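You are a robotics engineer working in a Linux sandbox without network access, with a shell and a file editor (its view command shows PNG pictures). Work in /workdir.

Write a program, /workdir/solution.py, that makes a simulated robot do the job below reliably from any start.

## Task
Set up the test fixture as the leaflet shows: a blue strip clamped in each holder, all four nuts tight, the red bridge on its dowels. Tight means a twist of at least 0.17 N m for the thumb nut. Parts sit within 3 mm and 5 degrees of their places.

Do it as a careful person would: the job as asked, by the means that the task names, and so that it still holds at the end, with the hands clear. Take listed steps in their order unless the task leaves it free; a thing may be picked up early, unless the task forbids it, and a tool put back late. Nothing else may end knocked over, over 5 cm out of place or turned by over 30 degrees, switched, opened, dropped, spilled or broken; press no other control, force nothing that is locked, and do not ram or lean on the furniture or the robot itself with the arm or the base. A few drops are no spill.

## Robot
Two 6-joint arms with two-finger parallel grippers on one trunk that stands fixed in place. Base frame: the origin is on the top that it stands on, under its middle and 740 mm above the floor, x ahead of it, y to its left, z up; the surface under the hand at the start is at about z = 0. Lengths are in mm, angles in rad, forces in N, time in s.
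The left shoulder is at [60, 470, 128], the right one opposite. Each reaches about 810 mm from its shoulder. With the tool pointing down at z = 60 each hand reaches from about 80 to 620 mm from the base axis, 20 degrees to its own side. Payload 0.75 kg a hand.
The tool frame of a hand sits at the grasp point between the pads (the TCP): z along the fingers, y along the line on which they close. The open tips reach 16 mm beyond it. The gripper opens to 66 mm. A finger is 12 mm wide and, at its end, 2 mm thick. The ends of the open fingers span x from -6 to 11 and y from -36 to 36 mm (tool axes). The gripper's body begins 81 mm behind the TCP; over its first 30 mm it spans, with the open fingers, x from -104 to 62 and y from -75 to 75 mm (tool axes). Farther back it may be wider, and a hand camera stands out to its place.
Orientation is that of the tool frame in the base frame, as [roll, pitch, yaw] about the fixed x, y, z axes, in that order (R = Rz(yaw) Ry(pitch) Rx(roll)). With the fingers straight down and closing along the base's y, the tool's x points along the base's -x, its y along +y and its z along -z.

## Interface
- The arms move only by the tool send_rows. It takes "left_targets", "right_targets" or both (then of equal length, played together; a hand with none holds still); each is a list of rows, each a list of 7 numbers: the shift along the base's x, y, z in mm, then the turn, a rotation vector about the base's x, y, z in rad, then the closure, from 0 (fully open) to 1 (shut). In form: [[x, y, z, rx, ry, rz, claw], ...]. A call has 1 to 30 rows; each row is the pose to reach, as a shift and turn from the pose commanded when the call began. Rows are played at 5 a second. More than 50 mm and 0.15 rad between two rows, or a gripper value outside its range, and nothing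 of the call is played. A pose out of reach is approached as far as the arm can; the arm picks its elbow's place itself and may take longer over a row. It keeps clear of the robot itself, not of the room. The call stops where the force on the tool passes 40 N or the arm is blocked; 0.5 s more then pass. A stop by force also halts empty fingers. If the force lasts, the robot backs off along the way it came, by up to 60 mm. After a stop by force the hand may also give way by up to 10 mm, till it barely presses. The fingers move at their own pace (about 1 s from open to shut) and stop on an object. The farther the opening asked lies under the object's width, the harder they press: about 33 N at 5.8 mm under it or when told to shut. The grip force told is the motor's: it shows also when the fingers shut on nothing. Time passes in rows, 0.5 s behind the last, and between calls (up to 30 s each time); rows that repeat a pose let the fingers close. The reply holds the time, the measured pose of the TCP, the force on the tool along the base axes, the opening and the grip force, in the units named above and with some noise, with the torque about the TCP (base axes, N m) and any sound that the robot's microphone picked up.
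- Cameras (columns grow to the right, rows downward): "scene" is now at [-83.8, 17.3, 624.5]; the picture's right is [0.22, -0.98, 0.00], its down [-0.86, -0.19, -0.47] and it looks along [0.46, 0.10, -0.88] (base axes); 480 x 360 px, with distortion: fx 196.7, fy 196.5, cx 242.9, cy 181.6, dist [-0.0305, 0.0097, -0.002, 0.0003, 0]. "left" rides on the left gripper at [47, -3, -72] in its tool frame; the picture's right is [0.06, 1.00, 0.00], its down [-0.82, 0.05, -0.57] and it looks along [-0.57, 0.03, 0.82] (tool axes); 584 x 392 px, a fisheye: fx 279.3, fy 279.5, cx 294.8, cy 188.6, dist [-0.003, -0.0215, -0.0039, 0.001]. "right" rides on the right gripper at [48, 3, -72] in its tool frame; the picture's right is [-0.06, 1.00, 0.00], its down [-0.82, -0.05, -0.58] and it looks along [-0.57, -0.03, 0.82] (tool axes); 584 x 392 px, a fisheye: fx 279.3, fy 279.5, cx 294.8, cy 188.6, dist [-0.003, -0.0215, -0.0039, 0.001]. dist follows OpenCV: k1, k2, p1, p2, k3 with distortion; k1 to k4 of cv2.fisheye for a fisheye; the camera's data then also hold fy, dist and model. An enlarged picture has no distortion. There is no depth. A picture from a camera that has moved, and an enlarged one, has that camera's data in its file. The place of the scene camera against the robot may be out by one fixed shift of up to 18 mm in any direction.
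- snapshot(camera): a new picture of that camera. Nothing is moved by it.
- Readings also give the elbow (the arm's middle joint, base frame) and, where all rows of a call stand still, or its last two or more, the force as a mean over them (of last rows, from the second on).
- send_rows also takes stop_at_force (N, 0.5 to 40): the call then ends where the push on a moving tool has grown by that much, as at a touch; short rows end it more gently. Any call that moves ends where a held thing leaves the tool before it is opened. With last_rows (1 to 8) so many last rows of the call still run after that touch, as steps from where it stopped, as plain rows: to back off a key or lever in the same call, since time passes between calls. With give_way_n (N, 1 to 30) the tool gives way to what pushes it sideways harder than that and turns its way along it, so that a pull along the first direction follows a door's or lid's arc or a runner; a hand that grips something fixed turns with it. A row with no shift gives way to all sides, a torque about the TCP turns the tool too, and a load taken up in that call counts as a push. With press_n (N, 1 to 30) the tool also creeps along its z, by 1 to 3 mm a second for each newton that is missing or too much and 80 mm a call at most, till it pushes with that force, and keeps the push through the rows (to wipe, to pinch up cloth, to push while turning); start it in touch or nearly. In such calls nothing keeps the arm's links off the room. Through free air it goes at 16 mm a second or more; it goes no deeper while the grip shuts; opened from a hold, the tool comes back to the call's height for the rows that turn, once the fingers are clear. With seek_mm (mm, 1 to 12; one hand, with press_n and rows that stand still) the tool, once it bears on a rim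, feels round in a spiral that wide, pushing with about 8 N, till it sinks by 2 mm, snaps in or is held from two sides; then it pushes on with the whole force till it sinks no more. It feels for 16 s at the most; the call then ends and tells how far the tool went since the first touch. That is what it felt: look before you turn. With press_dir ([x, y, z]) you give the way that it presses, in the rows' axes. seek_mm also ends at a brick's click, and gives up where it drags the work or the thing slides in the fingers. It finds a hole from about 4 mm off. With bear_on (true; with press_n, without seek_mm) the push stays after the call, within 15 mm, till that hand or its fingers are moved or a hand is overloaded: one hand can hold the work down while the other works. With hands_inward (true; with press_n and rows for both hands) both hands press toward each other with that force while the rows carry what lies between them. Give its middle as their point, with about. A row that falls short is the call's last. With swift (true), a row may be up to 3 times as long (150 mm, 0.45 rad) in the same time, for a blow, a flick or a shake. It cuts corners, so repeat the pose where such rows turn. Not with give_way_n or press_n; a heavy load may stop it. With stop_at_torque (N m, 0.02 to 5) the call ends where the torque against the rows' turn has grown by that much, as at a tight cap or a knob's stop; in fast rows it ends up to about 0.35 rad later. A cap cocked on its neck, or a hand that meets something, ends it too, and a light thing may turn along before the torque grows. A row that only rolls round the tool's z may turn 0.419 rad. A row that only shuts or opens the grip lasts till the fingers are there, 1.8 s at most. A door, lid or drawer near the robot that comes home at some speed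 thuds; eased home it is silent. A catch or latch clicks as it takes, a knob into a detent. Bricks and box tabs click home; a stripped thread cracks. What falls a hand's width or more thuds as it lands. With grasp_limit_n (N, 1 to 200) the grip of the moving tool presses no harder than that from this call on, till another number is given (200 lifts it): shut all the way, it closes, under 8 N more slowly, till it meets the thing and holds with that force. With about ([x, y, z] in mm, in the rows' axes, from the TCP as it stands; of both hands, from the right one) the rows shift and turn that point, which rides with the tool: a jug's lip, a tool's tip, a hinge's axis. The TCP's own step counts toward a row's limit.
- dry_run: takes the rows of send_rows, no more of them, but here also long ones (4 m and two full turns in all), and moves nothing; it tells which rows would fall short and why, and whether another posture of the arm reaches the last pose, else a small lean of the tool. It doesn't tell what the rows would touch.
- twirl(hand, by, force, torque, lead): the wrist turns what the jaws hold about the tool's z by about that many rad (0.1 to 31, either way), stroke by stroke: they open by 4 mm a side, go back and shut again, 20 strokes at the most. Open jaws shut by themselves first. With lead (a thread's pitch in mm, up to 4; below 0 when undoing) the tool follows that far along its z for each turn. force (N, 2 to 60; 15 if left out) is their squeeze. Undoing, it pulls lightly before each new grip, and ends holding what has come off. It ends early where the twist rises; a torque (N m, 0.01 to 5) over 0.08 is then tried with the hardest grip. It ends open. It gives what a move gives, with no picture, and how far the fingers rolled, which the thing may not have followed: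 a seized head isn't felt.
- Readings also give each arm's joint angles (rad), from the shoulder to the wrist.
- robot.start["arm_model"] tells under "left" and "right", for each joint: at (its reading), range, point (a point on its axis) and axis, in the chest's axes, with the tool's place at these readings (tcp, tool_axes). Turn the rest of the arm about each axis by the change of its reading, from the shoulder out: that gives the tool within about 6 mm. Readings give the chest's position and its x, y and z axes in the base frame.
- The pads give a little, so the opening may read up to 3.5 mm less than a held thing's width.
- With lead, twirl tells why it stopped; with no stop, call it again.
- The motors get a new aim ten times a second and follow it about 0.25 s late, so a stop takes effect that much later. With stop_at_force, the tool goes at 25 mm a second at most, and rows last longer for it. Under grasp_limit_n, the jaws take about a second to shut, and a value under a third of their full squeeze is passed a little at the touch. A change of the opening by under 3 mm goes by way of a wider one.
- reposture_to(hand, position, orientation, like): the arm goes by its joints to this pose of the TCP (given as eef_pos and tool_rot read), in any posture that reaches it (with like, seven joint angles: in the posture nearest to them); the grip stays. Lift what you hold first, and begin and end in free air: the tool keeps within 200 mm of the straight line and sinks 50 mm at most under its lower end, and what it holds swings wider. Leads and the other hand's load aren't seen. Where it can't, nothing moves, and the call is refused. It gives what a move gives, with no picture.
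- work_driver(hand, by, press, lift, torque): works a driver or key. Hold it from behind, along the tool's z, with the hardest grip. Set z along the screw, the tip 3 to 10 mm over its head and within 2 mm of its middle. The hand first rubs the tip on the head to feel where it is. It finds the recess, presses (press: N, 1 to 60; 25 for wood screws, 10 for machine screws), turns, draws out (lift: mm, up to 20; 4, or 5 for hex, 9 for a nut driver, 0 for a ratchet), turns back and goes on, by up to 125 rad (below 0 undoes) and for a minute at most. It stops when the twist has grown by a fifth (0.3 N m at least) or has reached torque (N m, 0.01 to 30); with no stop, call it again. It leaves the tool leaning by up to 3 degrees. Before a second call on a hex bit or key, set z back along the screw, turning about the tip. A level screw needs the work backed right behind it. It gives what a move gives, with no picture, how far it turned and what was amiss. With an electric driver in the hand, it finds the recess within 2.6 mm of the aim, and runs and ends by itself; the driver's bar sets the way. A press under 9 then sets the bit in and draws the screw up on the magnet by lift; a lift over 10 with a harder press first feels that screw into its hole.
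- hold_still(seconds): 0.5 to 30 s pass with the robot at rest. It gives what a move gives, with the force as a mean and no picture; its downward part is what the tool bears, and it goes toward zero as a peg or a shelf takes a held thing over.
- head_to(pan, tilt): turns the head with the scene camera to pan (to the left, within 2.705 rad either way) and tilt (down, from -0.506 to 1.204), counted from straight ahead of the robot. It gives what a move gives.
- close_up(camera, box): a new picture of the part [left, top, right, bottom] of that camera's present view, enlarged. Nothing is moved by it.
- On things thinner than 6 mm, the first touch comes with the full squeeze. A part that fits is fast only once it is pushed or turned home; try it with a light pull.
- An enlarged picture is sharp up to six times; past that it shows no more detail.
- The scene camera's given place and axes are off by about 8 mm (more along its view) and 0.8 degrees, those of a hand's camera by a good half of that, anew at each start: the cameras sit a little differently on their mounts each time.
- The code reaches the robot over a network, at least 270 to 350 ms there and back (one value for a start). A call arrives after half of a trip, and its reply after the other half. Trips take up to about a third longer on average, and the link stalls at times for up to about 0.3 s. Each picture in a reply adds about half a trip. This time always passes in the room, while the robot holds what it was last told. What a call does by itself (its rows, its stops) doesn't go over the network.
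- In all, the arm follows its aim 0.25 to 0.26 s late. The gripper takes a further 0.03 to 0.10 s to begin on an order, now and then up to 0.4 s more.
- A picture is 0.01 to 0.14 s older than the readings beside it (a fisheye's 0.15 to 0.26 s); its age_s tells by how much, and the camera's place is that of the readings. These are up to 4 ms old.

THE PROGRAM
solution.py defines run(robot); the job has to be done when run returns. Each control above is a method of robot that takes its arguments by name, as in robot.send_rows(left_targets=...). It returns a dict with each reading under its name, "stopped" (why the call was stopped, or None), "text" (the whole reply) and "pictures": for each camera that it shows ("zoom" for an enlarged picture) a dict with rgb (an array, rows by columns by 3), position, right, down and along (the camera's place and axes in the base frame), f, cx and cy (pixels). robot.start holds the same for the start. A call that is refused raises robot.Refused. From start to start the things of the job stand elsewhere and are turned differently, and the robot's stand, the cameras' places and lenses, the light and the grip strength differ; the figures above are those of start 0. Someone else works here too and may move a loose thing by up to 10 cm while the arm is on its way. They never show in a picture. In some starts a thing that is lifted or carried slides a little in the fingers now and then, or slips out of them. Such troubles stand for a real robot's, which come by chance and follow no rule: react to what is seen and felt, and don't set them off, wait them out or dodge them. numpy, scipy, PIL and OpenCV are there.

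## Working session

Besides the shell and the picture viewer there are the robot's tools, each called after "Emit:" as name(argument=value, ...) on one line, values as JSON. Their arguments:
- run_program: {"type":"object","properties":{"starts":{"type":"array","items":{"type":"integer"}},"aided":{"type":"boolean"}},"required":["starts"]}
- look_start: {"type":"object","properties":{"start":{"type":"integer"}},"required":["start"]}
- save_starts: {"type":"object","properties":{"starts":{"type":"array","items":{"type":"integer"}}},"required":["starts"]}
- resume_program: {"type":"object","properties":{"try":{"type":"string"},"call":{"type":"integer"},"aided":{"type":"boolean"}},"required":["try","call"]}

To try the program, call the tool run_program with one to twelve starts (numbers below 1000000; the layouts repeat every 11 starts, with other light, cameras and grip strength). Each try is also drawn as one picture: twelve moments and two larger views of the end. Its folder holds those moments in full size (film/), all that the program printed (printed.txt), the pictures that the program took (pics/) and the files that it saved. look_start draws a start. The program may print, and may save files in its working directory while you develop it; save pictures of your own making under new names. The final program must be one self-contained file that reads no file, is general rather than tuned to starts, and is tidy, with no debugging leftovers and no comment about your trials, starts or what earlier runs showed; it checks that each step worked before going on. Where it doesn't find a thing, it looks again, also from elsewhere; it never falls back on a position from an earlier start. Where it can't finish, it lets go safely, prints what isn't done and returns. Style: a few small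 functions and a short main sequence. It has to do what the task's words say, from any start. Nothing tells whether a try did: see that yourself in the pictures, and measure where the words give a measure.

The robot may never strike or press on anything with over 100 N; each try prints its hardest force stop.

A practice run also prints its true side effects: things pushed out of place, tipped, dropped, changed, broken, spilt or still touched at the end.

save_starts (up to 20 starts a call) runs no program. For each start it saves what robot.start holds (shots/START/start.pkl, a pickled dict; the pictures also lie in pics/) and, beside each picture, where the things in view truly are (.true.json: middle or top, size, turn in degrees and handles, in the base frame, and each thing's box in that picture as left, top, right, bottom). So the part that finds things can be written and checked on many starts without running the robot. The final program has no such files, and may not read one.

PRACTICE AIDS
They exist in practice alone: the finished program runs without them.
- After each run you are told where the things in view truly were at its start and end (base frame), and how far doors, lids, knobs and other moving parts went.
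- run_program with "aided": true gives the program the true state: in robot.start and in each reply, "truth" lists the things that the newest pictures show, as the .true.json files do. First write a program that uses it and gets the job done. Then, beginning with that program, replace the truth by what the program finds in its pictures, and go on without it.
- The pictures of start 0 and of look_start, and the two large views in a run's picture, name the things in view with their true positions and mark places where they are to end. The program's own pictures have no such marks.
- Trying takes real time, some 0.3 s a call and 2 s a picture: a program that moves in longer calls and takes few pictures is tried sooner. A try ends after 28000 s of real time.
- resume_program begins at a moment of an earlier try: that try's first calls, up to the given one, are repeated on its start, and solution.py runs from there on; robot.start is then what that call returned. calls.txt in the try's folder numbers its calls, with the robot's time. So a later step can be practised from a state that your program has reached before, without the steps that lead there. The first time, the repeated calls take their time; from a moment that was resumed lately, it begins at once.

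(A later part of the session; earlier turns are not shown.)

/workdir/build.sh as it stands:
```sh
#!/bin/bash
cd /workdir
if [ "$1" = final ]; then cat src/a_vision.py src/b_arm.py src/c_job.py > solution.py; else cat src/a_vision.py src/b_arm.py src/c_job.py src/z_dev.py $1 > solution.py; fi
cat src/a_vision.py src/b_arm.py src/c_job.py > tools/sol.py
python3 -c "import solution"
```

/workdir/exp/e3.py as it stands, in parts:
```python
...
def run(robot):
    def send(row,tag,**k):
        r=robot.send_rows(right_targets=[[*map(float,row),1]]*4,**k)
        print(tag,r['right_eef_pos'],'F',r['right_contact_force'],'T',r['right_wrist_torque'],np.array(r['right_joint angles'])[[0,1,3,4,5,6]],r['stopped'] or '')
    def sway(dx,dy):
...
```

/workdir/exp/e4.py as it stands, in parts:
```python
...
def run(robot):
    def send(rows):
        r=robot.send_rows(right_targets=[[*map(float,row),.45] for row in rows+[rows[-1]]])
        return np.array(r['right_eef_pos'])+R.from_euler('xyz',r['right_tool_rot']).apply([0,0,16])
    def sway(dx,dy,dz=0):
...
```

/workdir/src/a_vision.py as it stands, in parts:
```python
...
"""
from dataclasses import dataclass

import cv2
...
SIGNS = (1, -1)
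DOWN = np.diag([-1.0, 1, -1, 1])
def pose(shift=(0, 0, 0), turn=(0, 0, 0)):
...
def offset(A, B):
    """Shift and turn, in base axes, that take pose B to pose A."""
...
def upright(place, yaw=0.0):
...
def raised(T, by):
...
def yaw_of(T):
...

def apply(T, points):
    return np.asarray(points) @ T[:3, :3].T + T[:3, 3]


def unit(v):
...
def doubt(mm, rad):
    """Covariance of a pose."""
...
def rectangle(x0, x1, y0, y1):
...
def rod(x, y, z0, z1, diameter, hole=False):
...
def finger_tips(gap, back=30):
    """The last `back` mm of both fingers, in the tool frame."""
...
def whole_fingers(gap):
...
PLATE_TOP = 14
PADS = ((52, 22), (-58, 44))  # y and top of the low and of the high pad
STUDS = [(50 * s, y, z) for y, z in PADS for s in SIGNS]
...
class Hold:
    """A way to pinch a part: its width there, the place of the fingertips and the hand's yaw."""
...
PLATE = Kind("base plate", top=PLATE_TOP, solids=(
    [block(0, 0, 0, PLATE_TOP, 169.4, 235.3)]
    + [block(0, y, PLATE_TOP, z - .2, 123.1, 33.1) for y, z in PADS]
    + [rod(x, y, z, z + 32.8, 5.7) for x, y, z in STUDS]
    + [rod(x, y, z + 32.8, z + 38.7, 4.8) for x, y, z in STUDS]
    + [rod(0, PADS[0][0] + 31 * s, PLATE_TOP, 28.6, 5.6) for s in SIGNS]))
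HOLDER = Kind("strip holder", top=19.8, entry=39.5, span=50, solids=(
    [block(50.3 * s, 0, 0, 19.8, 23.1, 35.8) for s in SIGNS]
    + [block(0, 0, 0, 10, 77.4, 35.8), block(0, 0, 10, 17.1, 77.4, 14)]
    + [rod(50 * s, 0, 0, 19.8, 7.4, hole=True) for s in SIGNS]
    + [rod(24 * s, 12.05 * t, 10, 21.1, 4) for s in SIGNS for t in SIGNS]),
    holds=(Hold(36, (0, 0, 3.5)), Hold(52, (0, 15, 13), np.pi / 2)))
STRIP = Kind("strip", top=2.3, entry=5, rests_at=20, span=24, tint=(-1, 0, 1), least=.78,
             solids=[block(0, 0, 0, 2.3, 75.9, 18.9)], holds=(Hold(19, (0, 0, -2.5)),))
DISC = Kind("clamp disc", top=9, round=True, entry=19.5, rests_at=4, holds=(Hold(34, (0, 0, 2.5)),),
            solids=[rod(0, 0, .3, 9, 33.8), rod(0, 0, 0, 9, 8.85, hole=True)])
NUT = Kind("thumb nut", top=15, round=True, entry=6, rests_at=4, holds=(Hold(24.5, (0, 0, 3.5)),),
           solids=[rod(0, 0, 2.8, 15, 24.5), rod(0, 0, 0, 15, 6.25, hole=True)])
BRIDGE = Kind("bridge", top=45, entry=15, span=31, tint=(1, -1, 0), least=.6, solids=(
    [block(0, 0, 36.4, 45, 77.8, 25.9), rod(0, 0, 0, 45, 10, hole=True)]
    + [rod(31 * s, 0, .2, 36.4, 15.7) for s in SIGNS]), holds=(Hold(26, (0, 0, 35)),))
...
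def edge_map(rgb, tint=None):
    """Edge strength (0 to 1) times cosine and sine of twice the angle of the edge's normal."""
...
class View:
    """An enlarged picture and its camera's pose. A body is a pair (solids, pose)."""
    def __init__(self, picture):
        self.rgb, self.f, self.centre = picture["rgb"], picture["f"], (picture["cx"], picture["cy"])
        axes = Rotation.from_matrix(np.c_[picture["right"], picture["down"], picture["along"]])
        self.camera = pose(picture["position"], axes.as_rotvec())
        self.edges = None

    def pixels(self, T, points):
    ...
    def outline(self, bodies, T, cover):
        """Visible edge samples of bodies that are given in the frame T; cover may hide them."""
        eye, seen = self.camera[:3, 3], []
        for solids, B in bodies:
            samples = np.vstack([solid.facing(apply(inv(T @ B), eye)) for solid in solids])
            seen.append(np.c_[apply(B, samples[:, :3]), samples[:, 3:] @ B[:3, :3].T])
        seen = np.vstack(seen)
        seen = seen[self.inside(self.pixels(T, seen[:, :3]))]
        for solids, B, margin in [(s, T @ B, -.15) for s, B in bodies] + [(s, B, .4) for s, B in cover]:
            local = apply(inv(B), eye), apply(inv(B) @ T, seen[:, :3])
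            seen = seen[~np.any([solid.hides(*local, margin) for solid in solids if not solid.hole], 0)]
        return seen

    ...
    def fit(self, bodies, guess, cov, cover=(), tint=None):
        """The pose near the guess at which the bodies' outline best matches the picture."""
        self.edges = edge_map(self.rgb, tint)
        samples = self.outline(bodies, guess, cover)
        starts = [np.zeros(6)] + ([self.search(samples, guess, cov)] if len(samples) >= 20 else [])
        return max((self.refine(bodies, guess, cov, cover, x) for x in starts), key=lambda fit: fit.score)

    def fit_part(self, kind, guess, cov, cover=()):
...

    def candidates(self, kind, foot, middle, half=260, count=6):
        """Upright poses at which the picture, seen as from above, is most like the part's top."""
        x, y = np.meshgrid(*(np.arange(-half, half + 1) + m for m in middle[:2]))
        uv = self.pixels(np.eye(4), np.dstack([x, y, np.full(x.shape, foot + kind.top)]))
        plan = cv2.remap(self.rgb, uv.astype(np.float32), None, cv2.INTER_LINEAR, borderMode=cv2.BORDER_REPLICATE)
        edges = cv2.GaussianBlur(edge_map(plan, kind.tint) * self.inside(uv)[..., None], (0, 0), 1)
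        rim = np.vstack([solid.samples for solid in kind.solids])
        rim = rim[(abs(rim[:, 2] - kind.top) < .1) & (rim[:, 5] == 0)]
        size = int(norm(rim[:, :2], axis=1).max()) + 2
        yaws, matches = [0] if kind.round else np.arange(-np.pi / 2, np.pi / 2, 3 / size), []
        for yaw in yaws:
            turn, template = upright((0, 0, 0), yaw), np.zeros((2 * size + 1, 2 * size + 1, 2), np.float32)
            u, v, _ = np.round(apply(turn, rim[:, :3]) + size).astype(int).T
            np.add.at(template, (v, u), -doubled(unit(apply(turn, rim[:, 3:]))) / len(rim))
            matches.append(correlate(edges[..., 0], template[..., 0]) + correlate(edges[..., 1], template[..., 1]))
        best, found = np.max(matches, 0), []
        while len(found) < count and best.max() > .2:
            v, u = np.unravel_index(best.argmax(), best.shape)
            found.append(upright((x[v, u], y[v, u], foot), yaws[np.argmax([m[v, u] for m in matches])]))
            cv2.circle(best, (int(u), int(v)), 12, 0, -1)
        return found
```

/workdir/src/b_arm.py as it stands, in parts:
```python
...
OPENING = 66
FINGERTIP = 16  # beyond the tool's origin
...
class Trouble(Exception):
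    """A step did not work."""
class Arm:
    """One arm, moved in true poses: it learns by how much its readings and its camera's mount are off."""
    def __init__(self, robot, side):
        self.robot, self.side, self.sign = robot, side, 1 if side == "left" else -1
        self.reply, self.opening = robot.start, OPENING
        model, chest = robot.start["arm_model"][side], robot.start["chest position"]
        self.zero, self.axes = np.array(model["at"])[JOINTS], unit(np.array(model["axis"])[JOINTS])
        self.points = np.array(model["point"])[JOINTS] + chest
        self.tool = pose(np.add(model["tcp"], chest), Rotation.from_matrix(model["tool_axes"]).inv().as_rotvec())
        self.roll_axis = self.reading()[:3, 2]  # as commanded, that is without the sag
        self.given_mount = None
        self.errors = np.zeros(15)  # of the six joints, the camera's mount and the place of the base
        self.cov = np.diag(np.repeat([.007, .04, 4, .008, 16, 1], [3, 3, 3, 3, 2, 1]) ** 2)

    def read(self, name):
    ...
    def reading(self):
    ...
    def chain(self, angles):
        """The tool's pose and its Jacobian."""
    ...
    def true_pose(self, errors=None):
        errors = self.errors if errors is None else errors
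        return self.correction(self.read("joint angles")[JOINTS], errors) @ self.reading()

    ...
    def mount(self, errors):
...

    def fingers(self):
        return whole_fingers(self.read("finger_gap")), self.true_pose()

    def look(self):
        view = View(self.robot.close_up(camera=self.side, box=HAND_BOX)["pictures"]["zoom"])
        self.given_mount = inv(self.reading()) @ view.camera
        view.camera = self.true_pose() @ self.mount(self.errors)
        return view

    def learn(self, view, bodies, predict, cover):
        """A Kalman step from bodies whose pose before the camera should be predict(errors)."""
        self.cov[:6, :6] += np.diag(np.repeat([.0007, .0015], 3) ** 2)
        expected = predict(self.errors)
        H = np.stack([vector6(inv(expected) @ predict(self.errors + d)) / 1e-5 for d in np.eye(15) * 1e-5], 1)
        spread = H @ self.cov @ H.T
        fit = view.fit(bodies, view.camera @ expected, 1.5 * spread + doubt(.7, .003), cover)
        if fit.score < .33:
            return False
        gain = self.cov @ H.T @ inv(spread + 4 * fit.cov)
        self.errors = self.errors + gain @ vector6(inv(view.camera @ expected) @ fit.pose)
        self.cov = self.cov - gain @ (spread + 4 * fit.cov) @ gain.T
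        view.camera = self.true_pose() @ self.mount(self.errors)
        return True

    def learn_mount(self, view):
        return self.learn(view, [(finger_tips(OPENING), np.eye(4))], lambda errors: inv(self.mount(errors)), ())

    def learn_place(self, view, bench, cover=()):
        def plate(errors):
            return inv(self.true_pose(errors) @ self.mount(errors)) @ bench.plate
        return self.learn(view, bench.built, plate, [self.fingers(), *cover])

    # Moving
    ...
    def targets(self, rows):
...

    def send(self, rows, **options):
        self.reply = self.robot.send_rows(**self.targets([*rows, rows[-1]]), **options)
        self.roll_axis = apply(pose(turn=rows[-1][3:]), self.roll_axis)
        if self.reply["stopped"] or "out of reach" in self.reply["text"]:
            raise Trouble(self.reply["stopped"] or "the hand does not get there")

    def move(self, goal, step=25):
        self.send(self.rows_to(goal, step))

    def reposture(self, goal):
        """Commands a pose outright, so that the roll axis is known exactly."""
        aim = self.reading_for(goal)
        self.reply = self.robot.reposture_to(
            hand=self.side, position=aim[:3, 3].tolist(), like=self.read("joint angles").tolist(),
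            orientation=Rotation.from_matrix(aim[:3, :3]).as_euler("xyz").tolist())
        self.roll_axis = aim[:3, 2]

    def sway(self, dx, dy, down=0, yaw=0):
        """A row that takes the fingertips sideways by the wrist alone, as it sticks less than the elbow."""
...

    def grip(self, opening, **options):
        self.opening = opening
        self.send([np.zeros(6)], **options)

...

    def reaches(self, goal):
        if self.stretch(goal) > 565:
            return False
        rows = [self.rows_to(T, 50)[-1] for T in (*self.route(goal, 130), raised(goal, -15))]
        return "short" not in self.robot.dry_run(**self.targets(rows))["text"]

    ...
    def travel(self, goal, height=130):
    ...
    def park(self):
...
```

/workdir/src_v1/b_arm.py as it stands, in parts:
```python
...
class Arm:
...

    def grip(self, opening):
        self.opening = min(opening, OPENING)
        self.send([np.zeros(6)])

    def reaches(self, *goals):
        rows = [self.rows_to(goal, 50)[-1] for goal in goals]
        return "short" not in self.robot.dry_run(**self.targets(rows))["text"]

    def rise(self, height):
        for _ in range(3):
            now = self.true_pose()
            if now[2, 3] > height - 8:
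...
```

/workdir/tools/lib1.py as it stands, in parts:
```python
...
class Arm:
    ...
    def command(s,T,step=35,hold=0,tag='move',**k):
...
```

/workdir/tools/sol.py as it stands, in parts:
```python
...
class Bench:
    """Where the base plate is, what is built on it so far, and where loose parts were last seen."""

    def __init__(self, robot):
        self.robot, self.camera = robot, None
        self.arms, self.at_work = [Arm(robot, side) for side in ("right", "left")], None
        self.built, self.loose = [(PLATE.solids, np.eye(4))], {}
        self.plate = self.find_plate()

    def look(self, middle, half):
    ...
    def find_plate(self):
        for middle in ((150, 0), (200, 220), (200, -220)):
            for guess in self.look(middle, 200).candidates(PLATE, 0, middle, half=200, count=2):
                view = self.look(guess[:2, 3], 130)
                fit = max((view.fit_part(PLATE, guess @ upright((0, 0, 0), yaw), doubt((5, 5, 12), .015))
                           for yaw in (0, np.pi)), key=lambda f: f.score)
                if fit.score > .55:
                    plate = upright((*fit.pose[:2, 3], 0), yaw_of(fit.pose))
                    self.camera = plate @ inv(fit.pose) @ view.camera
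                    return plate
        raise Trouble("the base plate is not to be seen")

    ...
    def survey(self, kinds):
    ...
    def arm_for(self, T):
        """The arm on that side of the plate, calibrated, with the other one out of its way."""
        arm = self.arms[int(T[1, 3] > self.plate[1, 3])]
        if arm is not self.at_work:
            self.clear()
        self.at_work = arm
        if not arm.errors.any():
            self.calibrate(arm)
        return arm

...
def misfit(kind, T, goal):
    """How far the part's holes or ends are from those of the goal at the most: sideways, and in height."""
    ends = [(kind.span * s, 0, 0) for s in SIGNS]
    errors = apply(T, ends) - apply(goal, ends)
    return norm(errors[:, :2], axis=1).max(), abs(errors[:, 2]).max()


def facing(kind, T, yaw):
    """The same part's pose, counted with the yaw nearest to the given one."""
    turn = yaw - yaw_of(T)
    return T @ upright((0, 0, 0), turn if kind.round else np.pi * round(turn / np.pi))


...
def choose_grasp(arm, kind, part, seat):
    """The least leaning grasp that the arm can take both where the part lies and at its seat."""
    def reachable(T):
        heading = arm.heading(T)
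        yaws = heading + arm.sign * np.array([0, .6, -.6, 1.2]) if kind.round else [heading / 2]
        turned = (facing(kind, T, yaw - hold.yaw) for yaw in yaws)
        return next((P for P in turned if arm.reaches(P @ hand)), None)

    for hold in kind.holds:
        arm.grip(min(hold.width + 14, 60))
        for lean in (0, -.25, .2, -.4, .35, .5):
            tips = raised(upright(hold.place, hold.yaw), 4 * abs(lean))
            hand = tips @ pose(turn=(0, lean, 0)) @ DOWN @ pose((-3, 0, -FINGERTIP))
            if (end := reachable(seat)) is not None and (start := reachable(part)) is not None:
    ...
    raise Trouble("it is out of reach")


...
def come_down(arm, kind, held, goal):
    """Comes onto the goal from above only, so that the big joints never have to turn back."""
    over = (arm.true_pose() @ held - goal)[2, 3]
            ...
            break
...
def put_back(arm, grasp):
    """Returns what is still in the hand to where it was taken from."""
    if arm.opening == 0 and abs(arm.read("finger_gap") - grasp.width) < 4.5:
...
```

View /tmp/m.png

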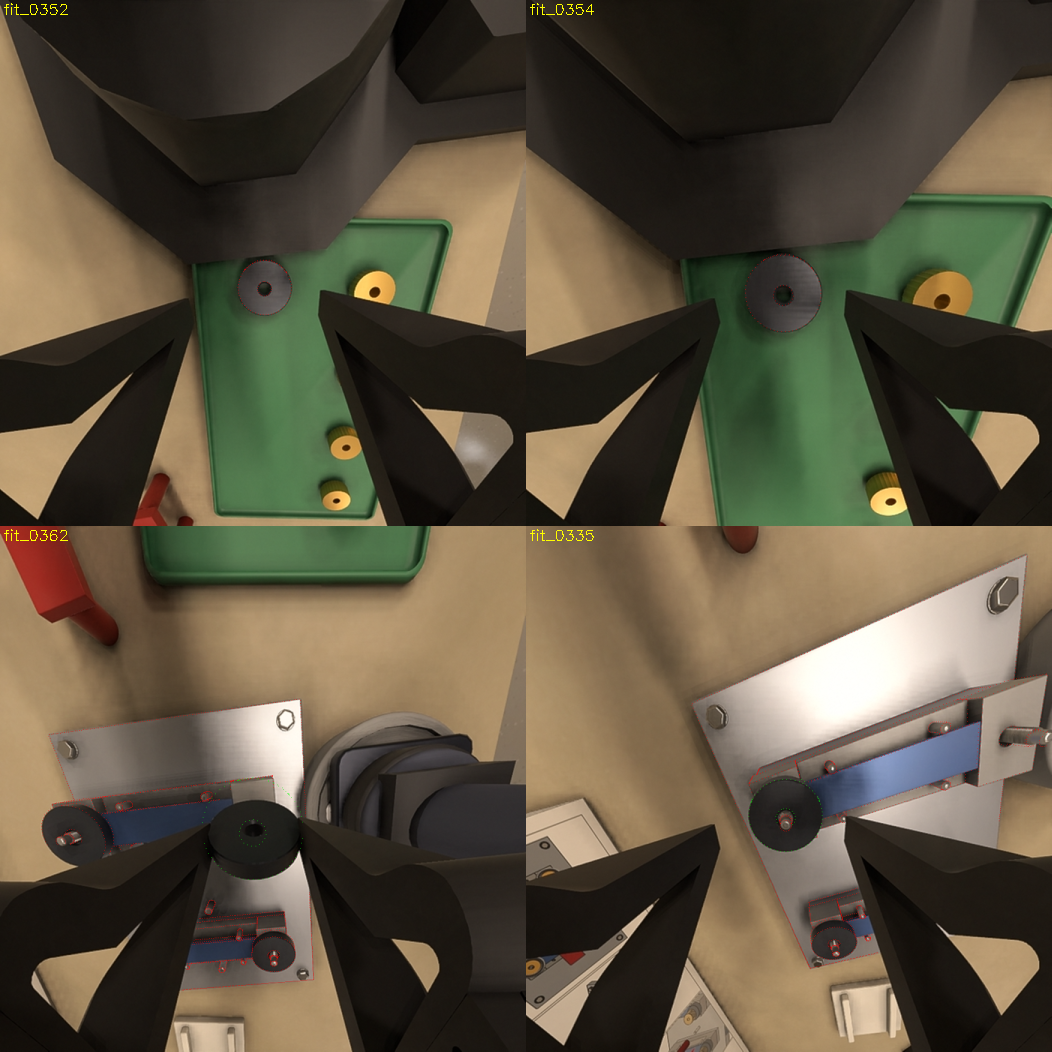

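```bash
cd /workdir && cp -r src src_v2 && python3 - <<'E'
import re
p='src/a_vision.py'; s=open(p).read()
s=s.replace('''from dataclasses import dataclass
''','''from contextlib import suppress
from dataclasses import dataclass
''')
s=s.replace('entry=5, rests_at=20, span=24,','entry=5, rests_at=20, span=33,')
s=s.replace('holds=(Hold(34, (0, 0, 2.5)),),\n            solids=[rod(0, 0, .3, 9, 33.8)','holds=(Hold(34, (0, 0, 3)),),\n            solids=[rod(0, 0, .3, 9, 33.6)')
s=s.replace('holds=(Hold(24.5, (0, 0, 3.5)),),\n           solids=[rod(0, 0, 2.8, 15, 24.5)','holds=(Hold(24, (0, 0, 3.5)),),\n           solids=[rod(0, 0, 2.8, 15, 24.2)')
open(p,'w').write(s)

p='src/b_arm.py'; s=open(p).read()
old=s[s.index('    def send(self'):s.index('    def move(self')]
s=s.replace(old,'''    def command(self, control, **arguments):
        try:
            self.reply = control(**arguments)
        except self.robot.Refused as refusal:
            raise Trouble(refusal) from None

    def send(self, rows, **options):
        """Plays rows and tells whether a twist stopped them. Any other stop is trouble."""
        self.command(self.robot.send_rows, **self.targets([*rows, rows[-1]]), **options)
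        stop = self.reply["stopped"]
        self.roll_axis = self.reading()[:3, 2] if stop else apply(pose(turn=rows[-1][3:]), self.roll_axis)
        if (stop and "torque" not in stop) or "out of reach" in self.reply["text"]:
            raise Trouble(stop or "the hand does not get there")
        return bool(stop)

''')
s=s.replace('''        self.reply = self.robot.reposture_to(
            hand=self.side, position=aim[:3, 3].tolist(), like=self.read("joint angles").tolist(),
            orientation=Rotation.from_matrix(aim[:3, :3]).as_euler("xyz").tolist())
''','''        self.command(self.robot.reposture_to, hand=self.side, like=self.read("joint angles").tolist(),
                     position=aim[:3, 3].tolist(),
                     orientation=Rotation.from_matrix(aim[:3, :3]).as_euler("xyz").tolist())
''')
old=s[s.index('    def grip(self'):s.index('    def reaches(self')]
s=s.replace(old,'''    def grip(self, opening):
        self.opening = opening
        self.send([np.zeros(6)])

    def roll(self, opening, angle, step=.39, **options):
        """Sets the jaws, then turns the last joint alone to that angle."""
        self.opening, by = opening, angle - self.read("joint angles")[-1]
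        turns = np.linspace(0, by, int(abs(by) / step) + 2)
        return self.send([(0, 0, 0, *(self.roll_axis * turn)) for turn in turns], **options)

''')
open(p,'w').write(s)
E
cat > src/c_job.py <<'E'


# ---------------------------------------------------------------- the bench

NUT_RUN = 6  # from the start of the thread down to the disc
SEATS = {HOLDER: [pose((0, y, z)) for y, z in PADS],
         STRIP: [pose((0, y, z + 17.2)) for y, z in PADS],
         DISC: [pose((x, y, z + 19.8)) for x, y, z in STUDS],
         NUT: [pose((x, y, z + 28.8 + NUT_RUN)) for x, y, z in STUDS],
         BRIDGE: [upright((0, PADS[0][0], PLATE_TOP), np.pi / 2)]}


def apart(A, B):
    return norm(A[:2, 3] - B[:2, 3])


class Bench:
    """Where the base plate is, what is built on it so far, and where loose parts were last seen."""

    def __init__(self, robot):
        self.robot, self.camera, self.plate = robot, None, None
        self.arms, self.at_work = [Arm(robot, side) for side in ("right", "left")], None
        self.built, self.loose = {kind: [] for kind in SEATS}, {kind: [] for kind in SEATS}
        self.missed = []  # places at which no part could be picked up

    def fixture(self):
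        return [(PLATE.solids, self.plate)] + [(kind.solids, T) for kind in SEATS for T in self.built[kind]]

    def look(self, middle, half):
        scene = View(self.robot.start["pictures"]["scene"])
        corners = scene.pixels(np.eye(4), np.c_[rectangle(-half, half, -half, half) + middle[:2], np.zeros(4)])
        corners = corners.clip(0, np.array(scene.rgb.shape[1::-1]) - 1)
        box = np.r_[corners.min(0), corners.max(0)].tolist()
        view = View(self.robot.close_up(camera="scene", box=box)["pictures"]["zoom"])
        if self.camera is not None:
            view.camera = self.camera
        return view

    def find_plate(self):
        for middle in ((150, 0), (200, 220), (200, -220)):
            for guess in self.look(middle, 200).candidates(PLATE, (*middle, 0), 200, count=2):
                view = self.look(guess[:2, 3], 130)
                fit = max((view.fit_part(PLATE, guess @ upright((0, 0, 0), yaw), doubt((5, 5, 12), .015))
                           for yaw in (0, np.pi)), key=lambda f: f.score)
                if fit.score > .55:
                    self.plate = upright((*fit.pose[:2, 3], 0), yaw_of(fit.pose))
                    self.camera = self.plate @ inv(fit.pose) @ view.camera
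                    return
        raise Trouble("the base plate is not to be seen")

    def find(self, view, kind, middle, half, tilt, known=()):
        """Poses of further loose parts of this kind that a view shows at about the height of the middle."""
        found, known = [], [*known, *self.built[kind]]
        for guess in view.candidates(kind, middle, half):
            if all(apart(guess, T) > 18 for T in found + known):
                sight = np.r_[6 * unit(apply(inv(guess), view.camera[:3, 3])), 0, 0, 0]
                fit = view.fit_part(kind, guess, doubt(2, (tilt, tilt, .04)) + np.outer(sight, sight), self.fixture())
                if fit.score > kind.least and all(apart(fit.pose, T) > 18 for T in found + known):
                    found.append(fit.pose)
        return found

    def lookouts(self, kind):
        """Views, each with a place and a tilt to search: the usual ones first, then those of the hand cameras."""
        self.clear()
        for s in SIGNS:
            yield self.look((120, 250 * s), 210), (120, 250 * s, kind.rests_at), .01
        view = self.look(self.plate[:2, 3], 160)
        for height in (10, 40, 65):
            yield view, (*self.plate[:2, 3], height), .1
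        for s in SIGNS:
            yield self.look((380, 230 * s), 210), (380, 230 * s, 0), .01
        for s in SIGNS:
            for x, y, yaw in ((130, 210, 1.5), (30, 130, 1.5), (60, 200, .3), (200, 250, 0)):
                place = upright((x, y * s, 190), -yaw * s)
                arm = self.arm_for(place)
                with suppress(Trouble):
                    arm.travel(place @ DOWN)
                view = arm.look()
                for height in (2, 18, 42, 64):
                    yield view, (x, y * s, height), .1

    def next_part(self, kind, seat):
        """The loose part to try for this seat. Searches anew when not all that are needed are known."""
        loose, needed = self.loose[kind], len(SEATS[kind]) - len(self.built[kind])
        if len(loose) < needed:
            loose.clear()
            for view, middle, tilt in self.lookouts(kind):
                loose += self.find(view, kind, middle, 250, tilt, loose)
                if sum(self.misses(T) < 2 for T in loose) >= needed:
                    break
        if not loose:
            raise Trouble(f"no {kind.name} is to be seen")
        loose.sort(key=lambda T: (self.misses(T), apart(T, seat)))
        return loose.pop(0)

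    def misses(self, T):
        return sum(apart(T, missed) < 15 for missed in self.missed)

    def clear(self):
        if self.at_work:
            self.at_work.park()
        self.at_work = None

    def arm_for(self, T):
        """The arm on that side of the plate, calibrated, with the other one out of its way."""
        arm = self.arms[int(T[1, 3] > self.plate[1, 3])]
        if arm is not self.at_work:
            self.clear()
        self.at_work = arm
        if not arm.calibrated:
            self.calibrate(arm)
        return arm

    def calibrate(self, arm):
        seen = 0
        for shift, yaw in (((45, 50, 175), .7), ((60, 40, 160), 2.2), ((25, 30, 150), 0)):
            arm.travel(upright(self.plate[:3, 3] + np.multiply(shift, (1, arm.sign, 1)), -yaw * arm.sign) @ DOWN)
            view = arm.look()
            arm.learn_mount(view)
            seen += arm.learn_place(view, self)
        arm.calibrated = seen >= 2
        if not arm.calibrated:
            raise Trouble(f"the {arm.side} camera does not make out the fixture")


# ---------------------------------------------------------------- the steps

def misfit(kind, T, goal):
    """How far the part's holes or ends are from those of the goal at the most: sideways, and in height."""
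    ends = [(kind.span * s, 0, 0) for s in SIGNS]
    errors = apply(T, ends) - apply(goal, ends)
    return norm(errors[:, :2], axis=1).max(), abs(errors[:, 2]).max()


def facing(kind, T, yaw):
    """The same part's pose, counted with the yaw nearest to the given one."""
    turn = yaw - yaw_of(T)
    return T @ upright((0, 0, 0), turn if kind.round else np.pi * round(turn / np.pi))


@dataclass
class Grasp:
    arm: Arm
    kind: Kind
    width: float
    held: np.ndarray    # the part's pose in the tool frame
    source: np.ndarray
    seat: np.ndarray

    def part(self):
        return self.arm.true_pose() @ self.held

    def hand(self, T, over=0):
        """The pose of the tool that holds the part so high over T."""
        return raised(T @ inv(self.held), over)

    def holds(self):
        return self.arm.opening == 0 and abs(self.arm.read("finger_gap") - self.width) < 4.5


def choose_grasp(arm, kind, part, seat, variant):
    """The least leaning grasp that the arm can take both where the part lies and at its seat."""
    def reachable(T):
        heading = arm.heading(T)
        yaws = heading + arm.sign * np.roll([0, .6, 1.2, -.6], -variant) if kind.round else [heading / 2]
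        turned = (facing(kind, T, yaw - hold.yaw) for yaw in yaws)
        return next((P for P in turned if arm.reaches(P @ hand)), None)

    for hold in kind.holds:
        arm.open_for(hold.width)
        for lean in (0, -.25, .2, -.4, .35, .5):
            tips = raised(upright(hold.place, hold.yaw), 4 * abs(lean))
            hand = tips @ pose(turn=(0, lean, 0)) @ DOWN @ pose((-3, 0, -FINGERTIP))
            if (end := reachable(seat)) is not None and (start := reachable(level(part))) is not None:
                return Grasp(arm, kind, hold.width, inv(hand), start, end)
    raise Trouble(f"the {kind.name} is out of reach")


def step_down(grasp, goal, down, gain):
    """Goes down by so much and steers towards the goal. Returns the height over it."""
    dx, dy, _, _, _, yaw = gain * offset(goal, grasp.part())
    row = grasp.arm.sway(*np.clip((dx, dy), -3, 3), down, np.clip(yaw, -.1, .1))
    grasp.arm.send([row / 2, row])
    return offset(grasp.part(), goal)[2]


def bears(arm, heights):
    """Whether the hand, which has come down by way of these heights, now bears on something."""
    push = arm.read("contact_force")[2]
    return push > 18 or (push > 8 and heights[-3] - heights[-1] < 1)


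def come_down(grasp, goal, within):
    """Comes onto the goal from above only, so that the big joints never have to turn back."""
    heights = [np.inf, np.inf, offset(grasp.part(), goal)[2]]
    while len(heights) < 17 and not bears(grasp.arm, heights):
        if heights[-1] < within + .4 and misfit(grasp.kind, grasp.part(), goal)[0] < within:
            break
        heights.append(step_down(grasp, goal, np.clip(.8 * heights[-1], 0, 6), gain=.8))
    return heights[-1]


def lower(grasp, goal, steer_above):
    """Lowers the part until it bears on something, then eases off. Returns its height over the goal."""
    heights = [np.inf] * 7
    while len(heights) < 37:
        heights.append(step_down(grasp, goal, 3, gain=.6 * (heights[-1] > steer_above)))
        if bears(grasp.arm, heights) or heights[-7] - heights[-1] < 1.5 or heights[-1] < -8:
            break
    grasp.arm.send([grasp.arm.sway(0, 0, -6)])
    return heights[-1]


def slide(grasp):
    """Pushes a part that bears on a rim towards its seat and a little past it, or until it sinks in."""
    arm, start = grasp.arm, offset(grasp.seat, grasp.part())
    way, rows = unit(start[:2]), []
    while len(rows) < 10:
        rows.append(arm.sway(*3 * way, down=0 if rows else 3))
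        arm.send(rows[-1:])
        left = offset(grasp.seat, grasp.part())
        if left[2] - start[2] > 1 or left[:2] @ way < -1.5:
            break
    arm.send([-sum(rows) * share for share in (.5, 1)])


def pick(bench, grasp):
    arm, kind = grasp.arm, grasp.kind
    arm.travel(grasp.hand(grasp.source, 70))
    for over in (30, 12):
        view = arm.look()
        sightings = (T for up, tilt in ((0, .01), (-6, .1), (12, .1), (-18, .1))
                     for T in bench.find(view, kind, raised(grasp.source, up)[:3, 3], 100, tilt))
        part = next((T for T in sightings if apart(T, grasp.source) < 25), None)
        if part is None:
            raise Trouble(f"the {kind.name} is not where it was")
        grasp.source = level(facing(kind, part, yaw_of(grasp.source)))
        arm.move(grasp.hand(grasp.source, over), step=10)
    if come_down(grasp, grasp.source, .8) > 5:
        raise Trouble(f"the fingers do not get round the {kind.name}")
    arm.grip(0)
    if not grasp.holds():
        raise Trouble(f"the fingers missed the {kind.name}")


def see_held(bench, grasp):
    """Measures where the hand is and how the part sits in it."""
    arm, kind = grasp.arm, grasp.kind
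    view = arm.look()
    arm.learn_place(view, bench, [(kind.solids, grasp.part())])
    fit = max((view.fit_part(kind, grasp.part(), doubt(mm, rad)) for mm, rad in ((2, .03), (3, .12))),
              key=lambda f: f.score)
    if fit.score < kind.least:
        raise Trouble(f"the {kind.name} does not sit in the hand as it was taken")
    grasp.held = inv(arm.true_pose()) @ facing(kind, fit.pose, yaw_of(grasp.part()))


def carry(grasp, to, over):
    grasp.arm.travel(grasp.hand(to, over), height=112 + offset(grasp.hand(to), to)[2])


def place(bench, grasp):
    seat, entry = grasp.seat, grasp.kind.entry
    carry(grasp, seat, entry + 30)
    see_held(bench, grasp)
    grasp.arm.move(grasp.hand(seat, entry + 14), step=6)
    come_down(grasp, raised(seat, entry + 6), 1.5)
    see_held(bench, grasp)
    come_down(grasp, raised(seat, entry + 2), .6)
    over = lower(grasp, seat, entry - 3)
    for _ in range(3):
        if over > 1:
            slide(grasp)
            over = lower(grasp, seat, np.inf)
    if abs(over) > 3.5:
        raise Trouble(f"the {grasp.kind.name} does not go down on its seat")


def put_back(grasp):
    """Returns what is still in the hand to where it was taken from."""
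    if grasp.holds():
        carry(grasp, grasp.source, 20)
        lower(grasp, grasp.source, 0)


def release(grasp):
    grasp.arm.open_for(grasp.width)
    grasp.arm.move(raised(grasp.arm.true_pose(), 55), step=8)


def inspect(bench, arm, kind, seat):
    """The pose of the part at a seat, or None, and whether it sits right."""
    view = arm.look()
    arm.learn_place(view, bench, [(kind.solids, seat)])
    fit = view.fit_part(kind, seat, doubt(2, .03), bench.fixture())
    sideways, height = misfit(kind, fit.pose, seat)
    if fit.score < kind.least:
        return None, False
    return fit.pose, sideways < 2.8 and height < min(3, kind.entry - 3)


def install(bench, kind, seat):
    part, grasp = bench.next_part(kind, seat), None
    arm = bench.arm_for(part)
    bench.missed.append(part)
    grasp = choose_grasp(arm, kind, part, seat, bench.misses(part) - 1)
    try:
        pick(bench, grasp)
        bench.missed.pop()
        place(bench, grasp)
    except Trouble:
        put_back(grasp)
        if apart(grasp.part(), seat) > 20:  # else it may have fallen into its place
            raise
    finally:
        release(grasp)
    part, seated = inspect(bench, arm, kind, seat)
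    if not seated:
        bench.loose[kind] += [part] if part is not None else []
        raise Trouble(f"the {kind.name} does not sit in its place")
    bench.built[kind].append(seat)


STROKE = 2.7
TWIST = .22  # N m, with a margin over what counts as tight


def run_down(arm):
    """Turns a nut stroke by stroke, until a slow stroke with a new grip is stopped by the twist as well."""
    start, stops = arm.read("joint angles")[-1], 0
    arm.grip(0)
    arm.send([arm.sway(0, 0, 3)])
    for _ in range(22):
        by, step = (.8, .1) if stops else (STROKE, .39)
        stops = stops + 1 if arm.roll(0, start + by, step, stop_at_torque=TWIST) else 0
        if stops == 2:
            return
        arm.roll(34, start)
    raise Trouble("a thumb nut does not get tight")


def tighten(bench, kind, seat):
    arm = bench.arm_for(seat)
    nut = upright(seat[:3, 3], STROKE / 2 - .5 * arm.sign)
    grasp = Grasp(arm, kind, kind.holds[0].width, inv(pose((0, 0, 6.5 + FINGERTIP)) @ DOWN), nut, nut)
    bench.built[kind] = [T for T in bench.built[kind] if apart(T, seat) > 1]
    arm.open_for(grasp.width)
    arm.travel(grasp.hand(nut, 75))
    arm.reposture(grasp.hand(nut, 70))
    arm.move(grasp.hand(nut, 25), step=10)
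    arm.learn_place(arm.look(), bench, [(kind.solids, nut)])
    try:
        arm.move(grasp.hand(nut, 12), step=6)
        come_down(grasp, nut, .8)
        run_down(arm)
    finally:
        release(grasp)
    if not inspect(bench, arm, kind, raised(seat, -NUT_RUN))[1]:
        raise Trouble("a thumb nut is not down on its disc")
    bench.built[kind].append(raised(seat, -NUT_RUN))


def persist(step, *arguments, tries=7):
    for _ in range(tries - 1):
        with suppress(Trouble):
            return step(*arguments)
    return step(*arguments)


LEAFLET = [(install, HOLDER), (install, STRIP), (install, DISC), (install, NUT), (tighten, NUT), (install, BRIDGE)]


def run(robot):
    bench = Bench(robot)
    todo = [(step, kind, seat) for step, kind in LEAFLET for seat in SEATS[kind]]
    try:
        persist(bench.find_plate, tries=2)
        while todo:
            step, kind, seat = todo[0]
            persist(step, bench, kind, bench.plate @ seat)
            todo.pop(0)
    except Trouble as trouble:
        print(f"Stopped, as {trouble}. Not done:", ", ".join(f"{s.__name__} {k.name}" for s, k, _ in todo))
    with suppress(Trouble):
        persist(bench.clear, tries=3)
E
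```

```text
(no output)
```

```bash
cd /workdir && python3 - <<'E'
def sub(p,pairs):
    s=open(p).read()
    for a,b in pairs:
        assert s.count(a)==1,(p,a,s.count(a))
        s=s.replace(a,b)
    open(p,'w').write(s)
sub('src/a_vision.py',[
('''def apply(T, points):''','''def level(T):
    return upright(T[:3, 3], yaw_of(T))


def apart(A, B):
    return norm(A[:2, 3] - B[:2, 3])


def apply(T, points):'''),
('''        self.edges = None
''','''        self.edges, self.fingers = None, []
'''),
('''[(s, B, .4) for s, B in cover]:''','''[(s, B, .4) for s, B in cover]:'''),
('''        self.edges = edge_map(self.rgb, tint)
''','''        self.edges, cover = edge_map(self.rgb, tint), [*cover, *self.fingers]
'''),
('''def candidates(self, kind, foot, middle, half=260, count=6):''','''def candidates(self, kind, middle, half, count=6):'''),
('''np.full(x.shape, foot + kind.top)''','''np.full(x.shape, middle[2] + kind.top)'''),
('''(x[v, u], y[v, u], foot)''','''(x[v, u], y[v, u], middle[2])'''),
])
sub('src/b_arm.py',[
('''        self.given_mount = None
''','''        self.given_mount, self.calibrated = None, False
'''),
('''    def fingers(self):
        return whole_fingers(self.read("finger_gap")), self.true_pose()
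''','''    def locate(self, view):
        view.camera = self.true_pose() @ self.mount(self.errors)
        view.fingers = [(whole_fingers(self.read("finger_gap")), self.true_pose())]
'''),
('''        view.camera = self.true_pose() @ self.mount(self.errors)
        return view''','''        self.locate(view)
        return view'''),
('''        view.camera = self.true_pose() @ self.mount(self.errors)
        return True''','''        return True'''),
('''        return self.learn(view, [(finger_tips(OPENING), np.eye(4))], lambda errors: inv(self.mount(errors)), ())
''','''        view.fingers = []
        self.learn(view, [(finger_tips(OPENING), np.eye(4))], lambda errors: inv(self.mount(errors)), ())
        self.locate(view)
'''),
('''        return self.learn(view, bench.built, plate, [self.fingers(), *cover])
''','''        seen = self.learn(view, [(solids, inv(bench.plate) @ T) for solids, T in bench.fixture()], plate, cover)
        self.locate(view)
        return seen
'''),
('''    def roll(self''','''    def open_for(self, width):
        self.grip(min(width + 14, 60))

    def roll(self'''),
])
s=open('src/c_job.py').read()
sub('src/c_job.py',[
('''def apart(A, B):
    return norm(A[:2, 3] - B[:2, 3])


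''',''),
('''        seen = 0
''','''        seen = 0
        arm.grip(OPENING)
'''),
(s[s.index('    def next_part'):s.index('    def misses')],'''    def survey(self, kind, needed):
        self.loose[kind] = loose = []
        for view, middle, tilt in self.lookouts(kind):
            loose += self.find(view, kind, middle, 250, tilt, loose)
            if sum(self.misses(T) < 2 for T in loose) >= needed:
                break
        if not loose:
            raise Trouble(f"no {kind.name} is to be seen")

    def next_pair(self, kind):
        """The farthest free seat and the nearest part, which leaves the near seats for the awkward parts."""
        seats = [self.plate @ seat for seat in SEATS[kind]]
        free = [seat for seat in seats if all(apart(seat, T) > 1 for T in self.built[kind])]
        if len(self.loose[kind]) < len(free):
            self.survey(kind, len(free))
        seat = max(free, key=lambda seat: max(apart(seat, T) for T in self.loose[kind]))
        self.loose[kind].sort(key=lambda T: (self.misses(T), apart(T, seat)))
        return self.loose[kind].pop(0), seat

'''),
('''    fit = max((view.fit_part(kind, grasp.part(), doubt(mm, rad)) for mm, rad in ((2, .03), (3, .12))),
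              key=lambda f: f.score)
''','''    firm, slid = (view.fit_part(kind, grasp.part(), cov) for cov in (doubt(2, .03), doubt(3, .12)))
    fit = slid if slid.score > firm.score + .08 else firm
'''),
('''    if grasp.holds():
        carry(grasp, grasp.source, 20)
        lower(grasp, grasp.source, 0)
''','''    if grasp.holds():
        with suppress(Trouble):
            carry(grasp, grasp.source, 20)
    if grasp.holds():
        lower(grasp, grasp.source, 0)
'''),
('''def install(bench, kind, seat):
    part, grasp = bench.next_part(kind, seat), None
''','''def install(bench, kind):
    part, seat = bench.next_pair(kind)
'''),
(s[s.index('def tighten'):],'''def tighten(bench, stud):
    nut = bench.plate @ stud
    arm, tight = bench.arm_for(nut), raised(nut, -NUT_RUN)
    nut = facing(NUT, nut, STROKE / 2 - .5 * arm.sign)
    grasp = Grasp(arm, NUT, NUT.holds[0].width, inv(raised(DOWN, 6.5 + FINGERTIP)), nut, nut)
    bench.built[NUT] = [T for T in bench.built[NUT] if apart(T, nut) > 1]
    arm.open_for(grasp.width)
    arm.travel(grasp.hand(nut, 75))
    arm.reposture(grasp.hand(nut, 70))
    arm.move(grasp.hand(nut, 25), step=10)
    arm.learn_place(arm.look(), bench, [(NUT.solids, nut)])
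    try:
        arm.move(grasp.hand(nut, 12), step=6)
        come_down(grasp, nut, .8)
        run_down(arm)
    finally:
        release(grasp)
    if not inspect(bench, arm, NUT, tight)[1]:
        raise Trouble("a thumb nut is not down on its disc")
    bench.built[NUT].append(tight)


def persist(step, *arguments, tries=7):
    for _ in range(tries - 1):
        with suppress(Trouble):
            return step(*arguments)
    return step(*arguments)


def fitting(*kinds):
    return [(f"fit a {kind.name}", install, kind) for kind in kinds for _ in SEATS[kind]]


def run(robot):
    bench = Bench(robot)
    todo = (fitting(HOLDER, STRIP, DISC, NUT)
            + [("tighten a thumb nut", tighten, stud) for stud in SEATS[NUT]]
            + fitting(BRIDGE))
    try:
        persist(bench.find_plate, tries=2)
        while todo:
            _, step, what = todo[0]
            persist(step, bench, what)
            todo.pop(0)
    except Trouble as trouble:
        print(f"Stopped: {trouble}. Not done:", ", ".join(name for name, *_ in todo))
    with suppress(Trouble):
        persist(bench.clear, tries=3)
'''),
])
E
cat > src/z_dev.py <<'E'


# ---- development wrapper
import pickle as _pk, time as _time, sys as _sys
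np.set_printoptions(precision=2, suppress=True, linewidth=200)
_run, _fit, _N, _LOG, _ARMS, _T = run, View.fit, [0], [], {}, [0]
_DEG = np.array([1, 1, 1, 57.3, 57.3, 57.3])
_ainit = Arm.__init__
def _ai(self, robot, side):
    _ainit(self, robot, side); _ARMS[side] = self
Arm.__init__ = _ai
def _tinit(self, *a):
    Exception.__init__(self, *a); print(f"TROUBLE #{_N[0]}", *a)
Trouble.__init__ = _tinit
def _dfit(self, bodies, guess, cov, cover=(), tint=None):
    f = _fit(self, bodies, guess, cov, cover, tint)
    name = next((k.name for k in (PLATE, HOLDER, STRIP, DISC, NUT, BRIDGE) if k.solids is bodies[0][0]), "fingers")
    who = _sys._getframe(2).f_code.co_name
    print(f"      fit {who} {name} score {f.score:.2f} size {f.size:.0f} d", offset(f.pose, guess) * _DEG, "at", f.pose[:3, 3])
    if not hasattr(self, "_im"):
        self._im, self._k, self._n = cv2.resize(self.rgb[..., ::-1], None, fx=1.5, fy=1.5, interpolation=cv2.INTER_CUBIC), 0, _N[0]
    P = self.outline(bodies, f.pose, [*cover, *self.fingers])[:, :3]
    for u in np.round((self.pixels(f.pose, P) + .5) * 1.5 - .5).astype(int):
        self._im[u[1], u[0]] = [(0, 0, 255), (0, 255, 0), (255, 0, 255), (255, 255, 0)][self._k % 4]
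    self._k += 1
    cv2.imwrite(f"fit_{self._n:04d}.jpg", self._im, [cv2.IMWRITE_JPEG_QUALITY, 93])
    _LOG.append(dict(call="fit", n=self._n, name=name, camera=self.camera.copy(), guess=guess, cov=cov, fit=vars(f), who=who))
    return f
View.fit = _dfit
def _state(b):
    return dict(camera=b.camera, plate=b.plate, at_work=b.at_work and b.at_work.side, missed=list(b.missed),
                built={k.name: list(v) for k, v in b.built.items()}, loose={k.name: list(v) for k, v in b.loose.items()},
                arms=[{k: getattr(a, k) for k in ("opening", "roll_axis", "given_mount", "calibrated", "errors")} | dict(cov=a.cov.copy()) for a in b.arms])
def _wrap_step(f):
    def g(bench, what):
        print(f"===== #{_N[0]} t{_T[0]:.0f} {f.__name__}", what.name if isinstance(what, Kind) else what[:3, 3])
        _LOG.append(dict(call="state", n=_N[0], state=_state(bench)))
        return f(bench, what)
    return g
install, tighten = _wrap_step(install), _wrap_step(tighten)
def _wrap_motion(f):
    def g(grasp, *a):
        n = _N[0]; r = f(grasp, *a)
        print(f"  > {f.__name__} {_N[0] - n} calls", offset(grasp.part(), a[0] if a else grasp.seat) * _DEG)
        return r
    return g
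come_down, lower, slide = map(_wrap_motion, (come_down, lower, slide))
class _Spy:
    def __init__(s, r): s._r, s.start, s.Refused = r, r.start, r.Refused
    def __getattr__(s, name):
        def call(**k):
            r = getattr(s._r, name)(**k); _N[0] += 1; _T[0] = r.get("time", _T[0])
            _LOG.append(dict(call=name, n=_N[0], args=k, reply=r))
            side = next((x for x in ("left", "right") if x + "_targets" in k or k.get("hand") == x), None)
            fr = _sys._getframe(1)
            while fr.f_code.co_name in ("command", "send"): fr = fr.f_back
            who = fr.f_code.co_name
            if name == "dry_run": print(f"  #{_N[0]} dry", r["text"][:200])
            elif side:
                a = _ARMS[side]; a.reply = r; T = a.true_pose()
                print(f"  #{_N[0]} t{r['time']:.0f} {who} {side[0]}", np.array(k.get(side + "_targets", [[0] * 3])[-1][:3]).round(1), "->", T[:3, 3].round(1), Rotation.from_matrix((T @ DOWN)[:3, :3]).as_euler("xyz", degrees=True).round(1), "F", r[side + "_contact_force"], r[side + "_wrist_torque"][2], "gap", r[side + "_finger_gap"], r["stopped"] or "", *[l for l in r["text"].split("\n") if not l.startswith(("left_", "right_", "left joints", "right joints", "chest", "head", "time", "stop"))])
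            else: print(f"  #{_N[0]} {name} {k.get('camera')}")
            return r
        return call
def run(robot):
    try:
        _run(_Spy(robot))
    except Exception:
        import traceback; traceback.print_exc(file=_sys.stdout)
    finally:
        _pk.dump(dict(start=robot.start, log=_LOG), open("log.pkl", "wb"))
        print("END", _N[0], "calls", _time.process_time(), "s cpu")
        print(" " * 2500)
E
./build.sh && python3 -m pyflakes tools/sol.py 2>&1 | head; df -h /workdir | tail -1; du -sh runs/009_start6
```

```text
python3.13: No module named pyflakes
/dev/vda        252G  2.9G   79G   4% /
176M	runs/009_start6
```

```bash
cd /workdir && cat > tools/mock.py <<'E'
"""Smoke test of the control flow with an ideal robot and faked vision; injects random failures."""
import sys, pickle, numpy as np, importlib
sys.path[:0]=['/workdir/tools','/workdir']
S=importlib.import_module(sys.argv[1] if len(sys.argv)>1 else 'sol')
from scipy.spatial.transform import Rotation as R
start=pickle.load(open('/workdir/shots/0/start.pkl','rb'))
class Robot:
    class Refused(Exception): pass
    def __init__(s,p,seed):
        s.start=start; s.r=dict(start); s.n=0; s.p=p; s.rng=np.random.default_rng(seed); s.turns=0
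        s.k={h:S.Arm(s,h) for h in('left','right')}
        s.T={h:s.k[h].reading() for h in s.k}
    def put(s,h,T):
        a=s.k[h]; q=np.array(s.r[h+'_joint angles'])[S.JOINTS]
        for _ in range(8):
            now,J=a.chain(q); d=np.linalg.solve(J,S.offset(T,now)); q=q+d*.3/max(.3,abs(d).max())
        s.T[h]=T; s.r=dict(s.r,stopped=None,text='')
        s.r[h+'_joint angles']=np.insert(q,2,0); s.r[h+'_eef_pos']=T[:3,3]; s.r[h+'_tool_rot']=R.from_matrix(T[:3,:3]).as_euler('xyz')
    def send_rows(s,**k):
        s.n+=1; h='left' if 'left_targets' in k else 'right'; rows=np.array(k[h+'_targets']); assert 1<=len(rows)<=30 and rows.shape[1]==7
        T0=s.T[h]
        for r in rows:
            T=S.pose(turn=r[3:6])@T0; T[:3,3]=T0[:3,3]+r[:3]
            d=S.offset(T,s.T[h]); assert np.linalg.norm(d[:3])<=50 and np.linalg.norm(d[3:])<=(.15 if np.linalg.norm(d[:3])>1e-6 else .419),d
            s.put(h,T)
        f=sys._getframe(); names=[]; g=None; goal=None
        while f:
            names.append(f.f_code.co_name); g=g or f.f_locals.get('grasp')
            if f.f_code.co_name=='lower': goal=f.f_locals['goal']
            f=f.f_back
        s.r[h+'_finger_gap']=(1-rows[-1,6])*66 or (g.width if g else 0)
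        s.r[h+'_contact_force']=[0,0,20 if goal is not None and (g.part()-goal)[2,3]<(3 if s.rng.random()>20*s.p else 9) else 0]
        if 'stop_at_torque' in k:
            s.turns+=1
            if s.turns%8 in(6,7): s.r['stopped']='the torque grew'
        if s.rng.random()<s.p: s.r['stopped']='force'
        if s.rng.random()<s.p/3: raise s.Refused('no')
        return s.r
    def reposture_to(s,hand,position,orientation,like):
        s.put(hand,S.pose(position,R.from_euler('xyz',orientation).as_rotvec())); return s.r
    def dry_run(s,**k): return dict(text='short' if s.rng.random()<20*s.p else 'ok')
    def close_up(s,camera,box):
        p=dict(start['pictures'][camera]); p['rgb']=p['rgb'][:40,:40]
        return dict(pictures=dict(zoom=p))
for p,seed in [(0,0)]+[(.004,k) for k in range(4)]+[(.02,1)]:
    rob=Robot(p,seed)
    S.View.fit=lambda self,bodies,guess,cov,cover=(),tint=None: S.Fit(guess,cov,float(rob.rng.random()>10*p),300)
    def cands(self,kind,middle,half,count=6):
        if kind is S.PLATE: return [S.upright((130,50,0))]
        if half<150: return [S.upright(middle)]
        return [S.upright((150,y,middle[2])) for y in (-150,-200,250,300)[:len(S.SEATS[kind])] if rob.rng.random()>150*p*(p<.01)]
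    S.View.candidates=cands
    S.run(rob); print('p',p,'calls',rob.n)
E
time python3 tools/mock.py
```

```text
Stopped: the strip is out of reach. Not done: fit a strip, fit a strip, fit a clamp disc, fit a clamp disc, fit a clamp disc, fit a clamp disc, fit a thumb nut, fit a thumb nut, fit a thumb nut, fit a thumb nut, tighten a thumb nut, tighten a thumb nut, tighten a thumb nut, tighten a thumb nut, fit a bridge
p 0 calls 143
Stopped: the strip is out of reach. Not done: fit a strip, fit a strip, fit a clamp disc, fit a clamp disc, fit a clamp disc, fit a clamp disc, fit a thumb nut, fit a thumb nut, fit a thumb nut, fit a thumb nut, tighten a thumb nut, tighten a thumb nut, tighten a thumb nut, tighten a thumb nut, fit a bridge
p 0.004 calls 145
Stopped: the strip is out of reach. Not done: fit a strip, fit a strip, fit a clamp disc, fit a clamp disc, fit a clamp disc, fit a clamp disc, fit a thumb nut, fit a thumb nut, fit a thumb nut, fit a thumb nut, tighten a thumb nut, tighten a thumb nut, tighten a thumb nut, tighten a thumb nut, fit a bridge
p 0.004 calls 177
Stopped: the strip is out of reach. Not done: fit a strip, fit a strip, fit a clamp disc, fit a clamp disc, fit a clamp disc, fit a clamp disc, fit a thumb nut, fit a thumb nut, fit a thumb nut, fit a thumb nut, tighten a thumb nut, tighten a thumb nut, tighten a thumb nut, tighten a thumb nut, fit a bridge
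p 0.004 calls 163
Stopped: the strip is out of reach. Not done: fit a strip, fit a strip, fit a clamp disc, fit a clamp disc, fit a clamp disc, fit a clamp disc, fit a thumb nut, fit a thumb nut, fit a thumb nut, fit a thumb nut, tighten a thumb nut, tighten a thumb nut, tighten a thumb nut, tighten a thumb nut, fit a bridge
p 0.004 calls 147
Stopped: the strip is out of reach. Not done: fit a strip, fit a strip, fit a clamp disc, fit a clamp disc, fit a clamp disc, fit a clamp disc, fit a thumb nut, fit a thumb nut, fit a thumb nut, fit a thumb nut, tighten a thumb nut, tighten a thumb nut, tighten a thumb nut, tighten a thumb nut, fit a bridge
p 0.02 calls 276
real	0m20.415s
user	0m20.432s
sys	0m0.073s
```

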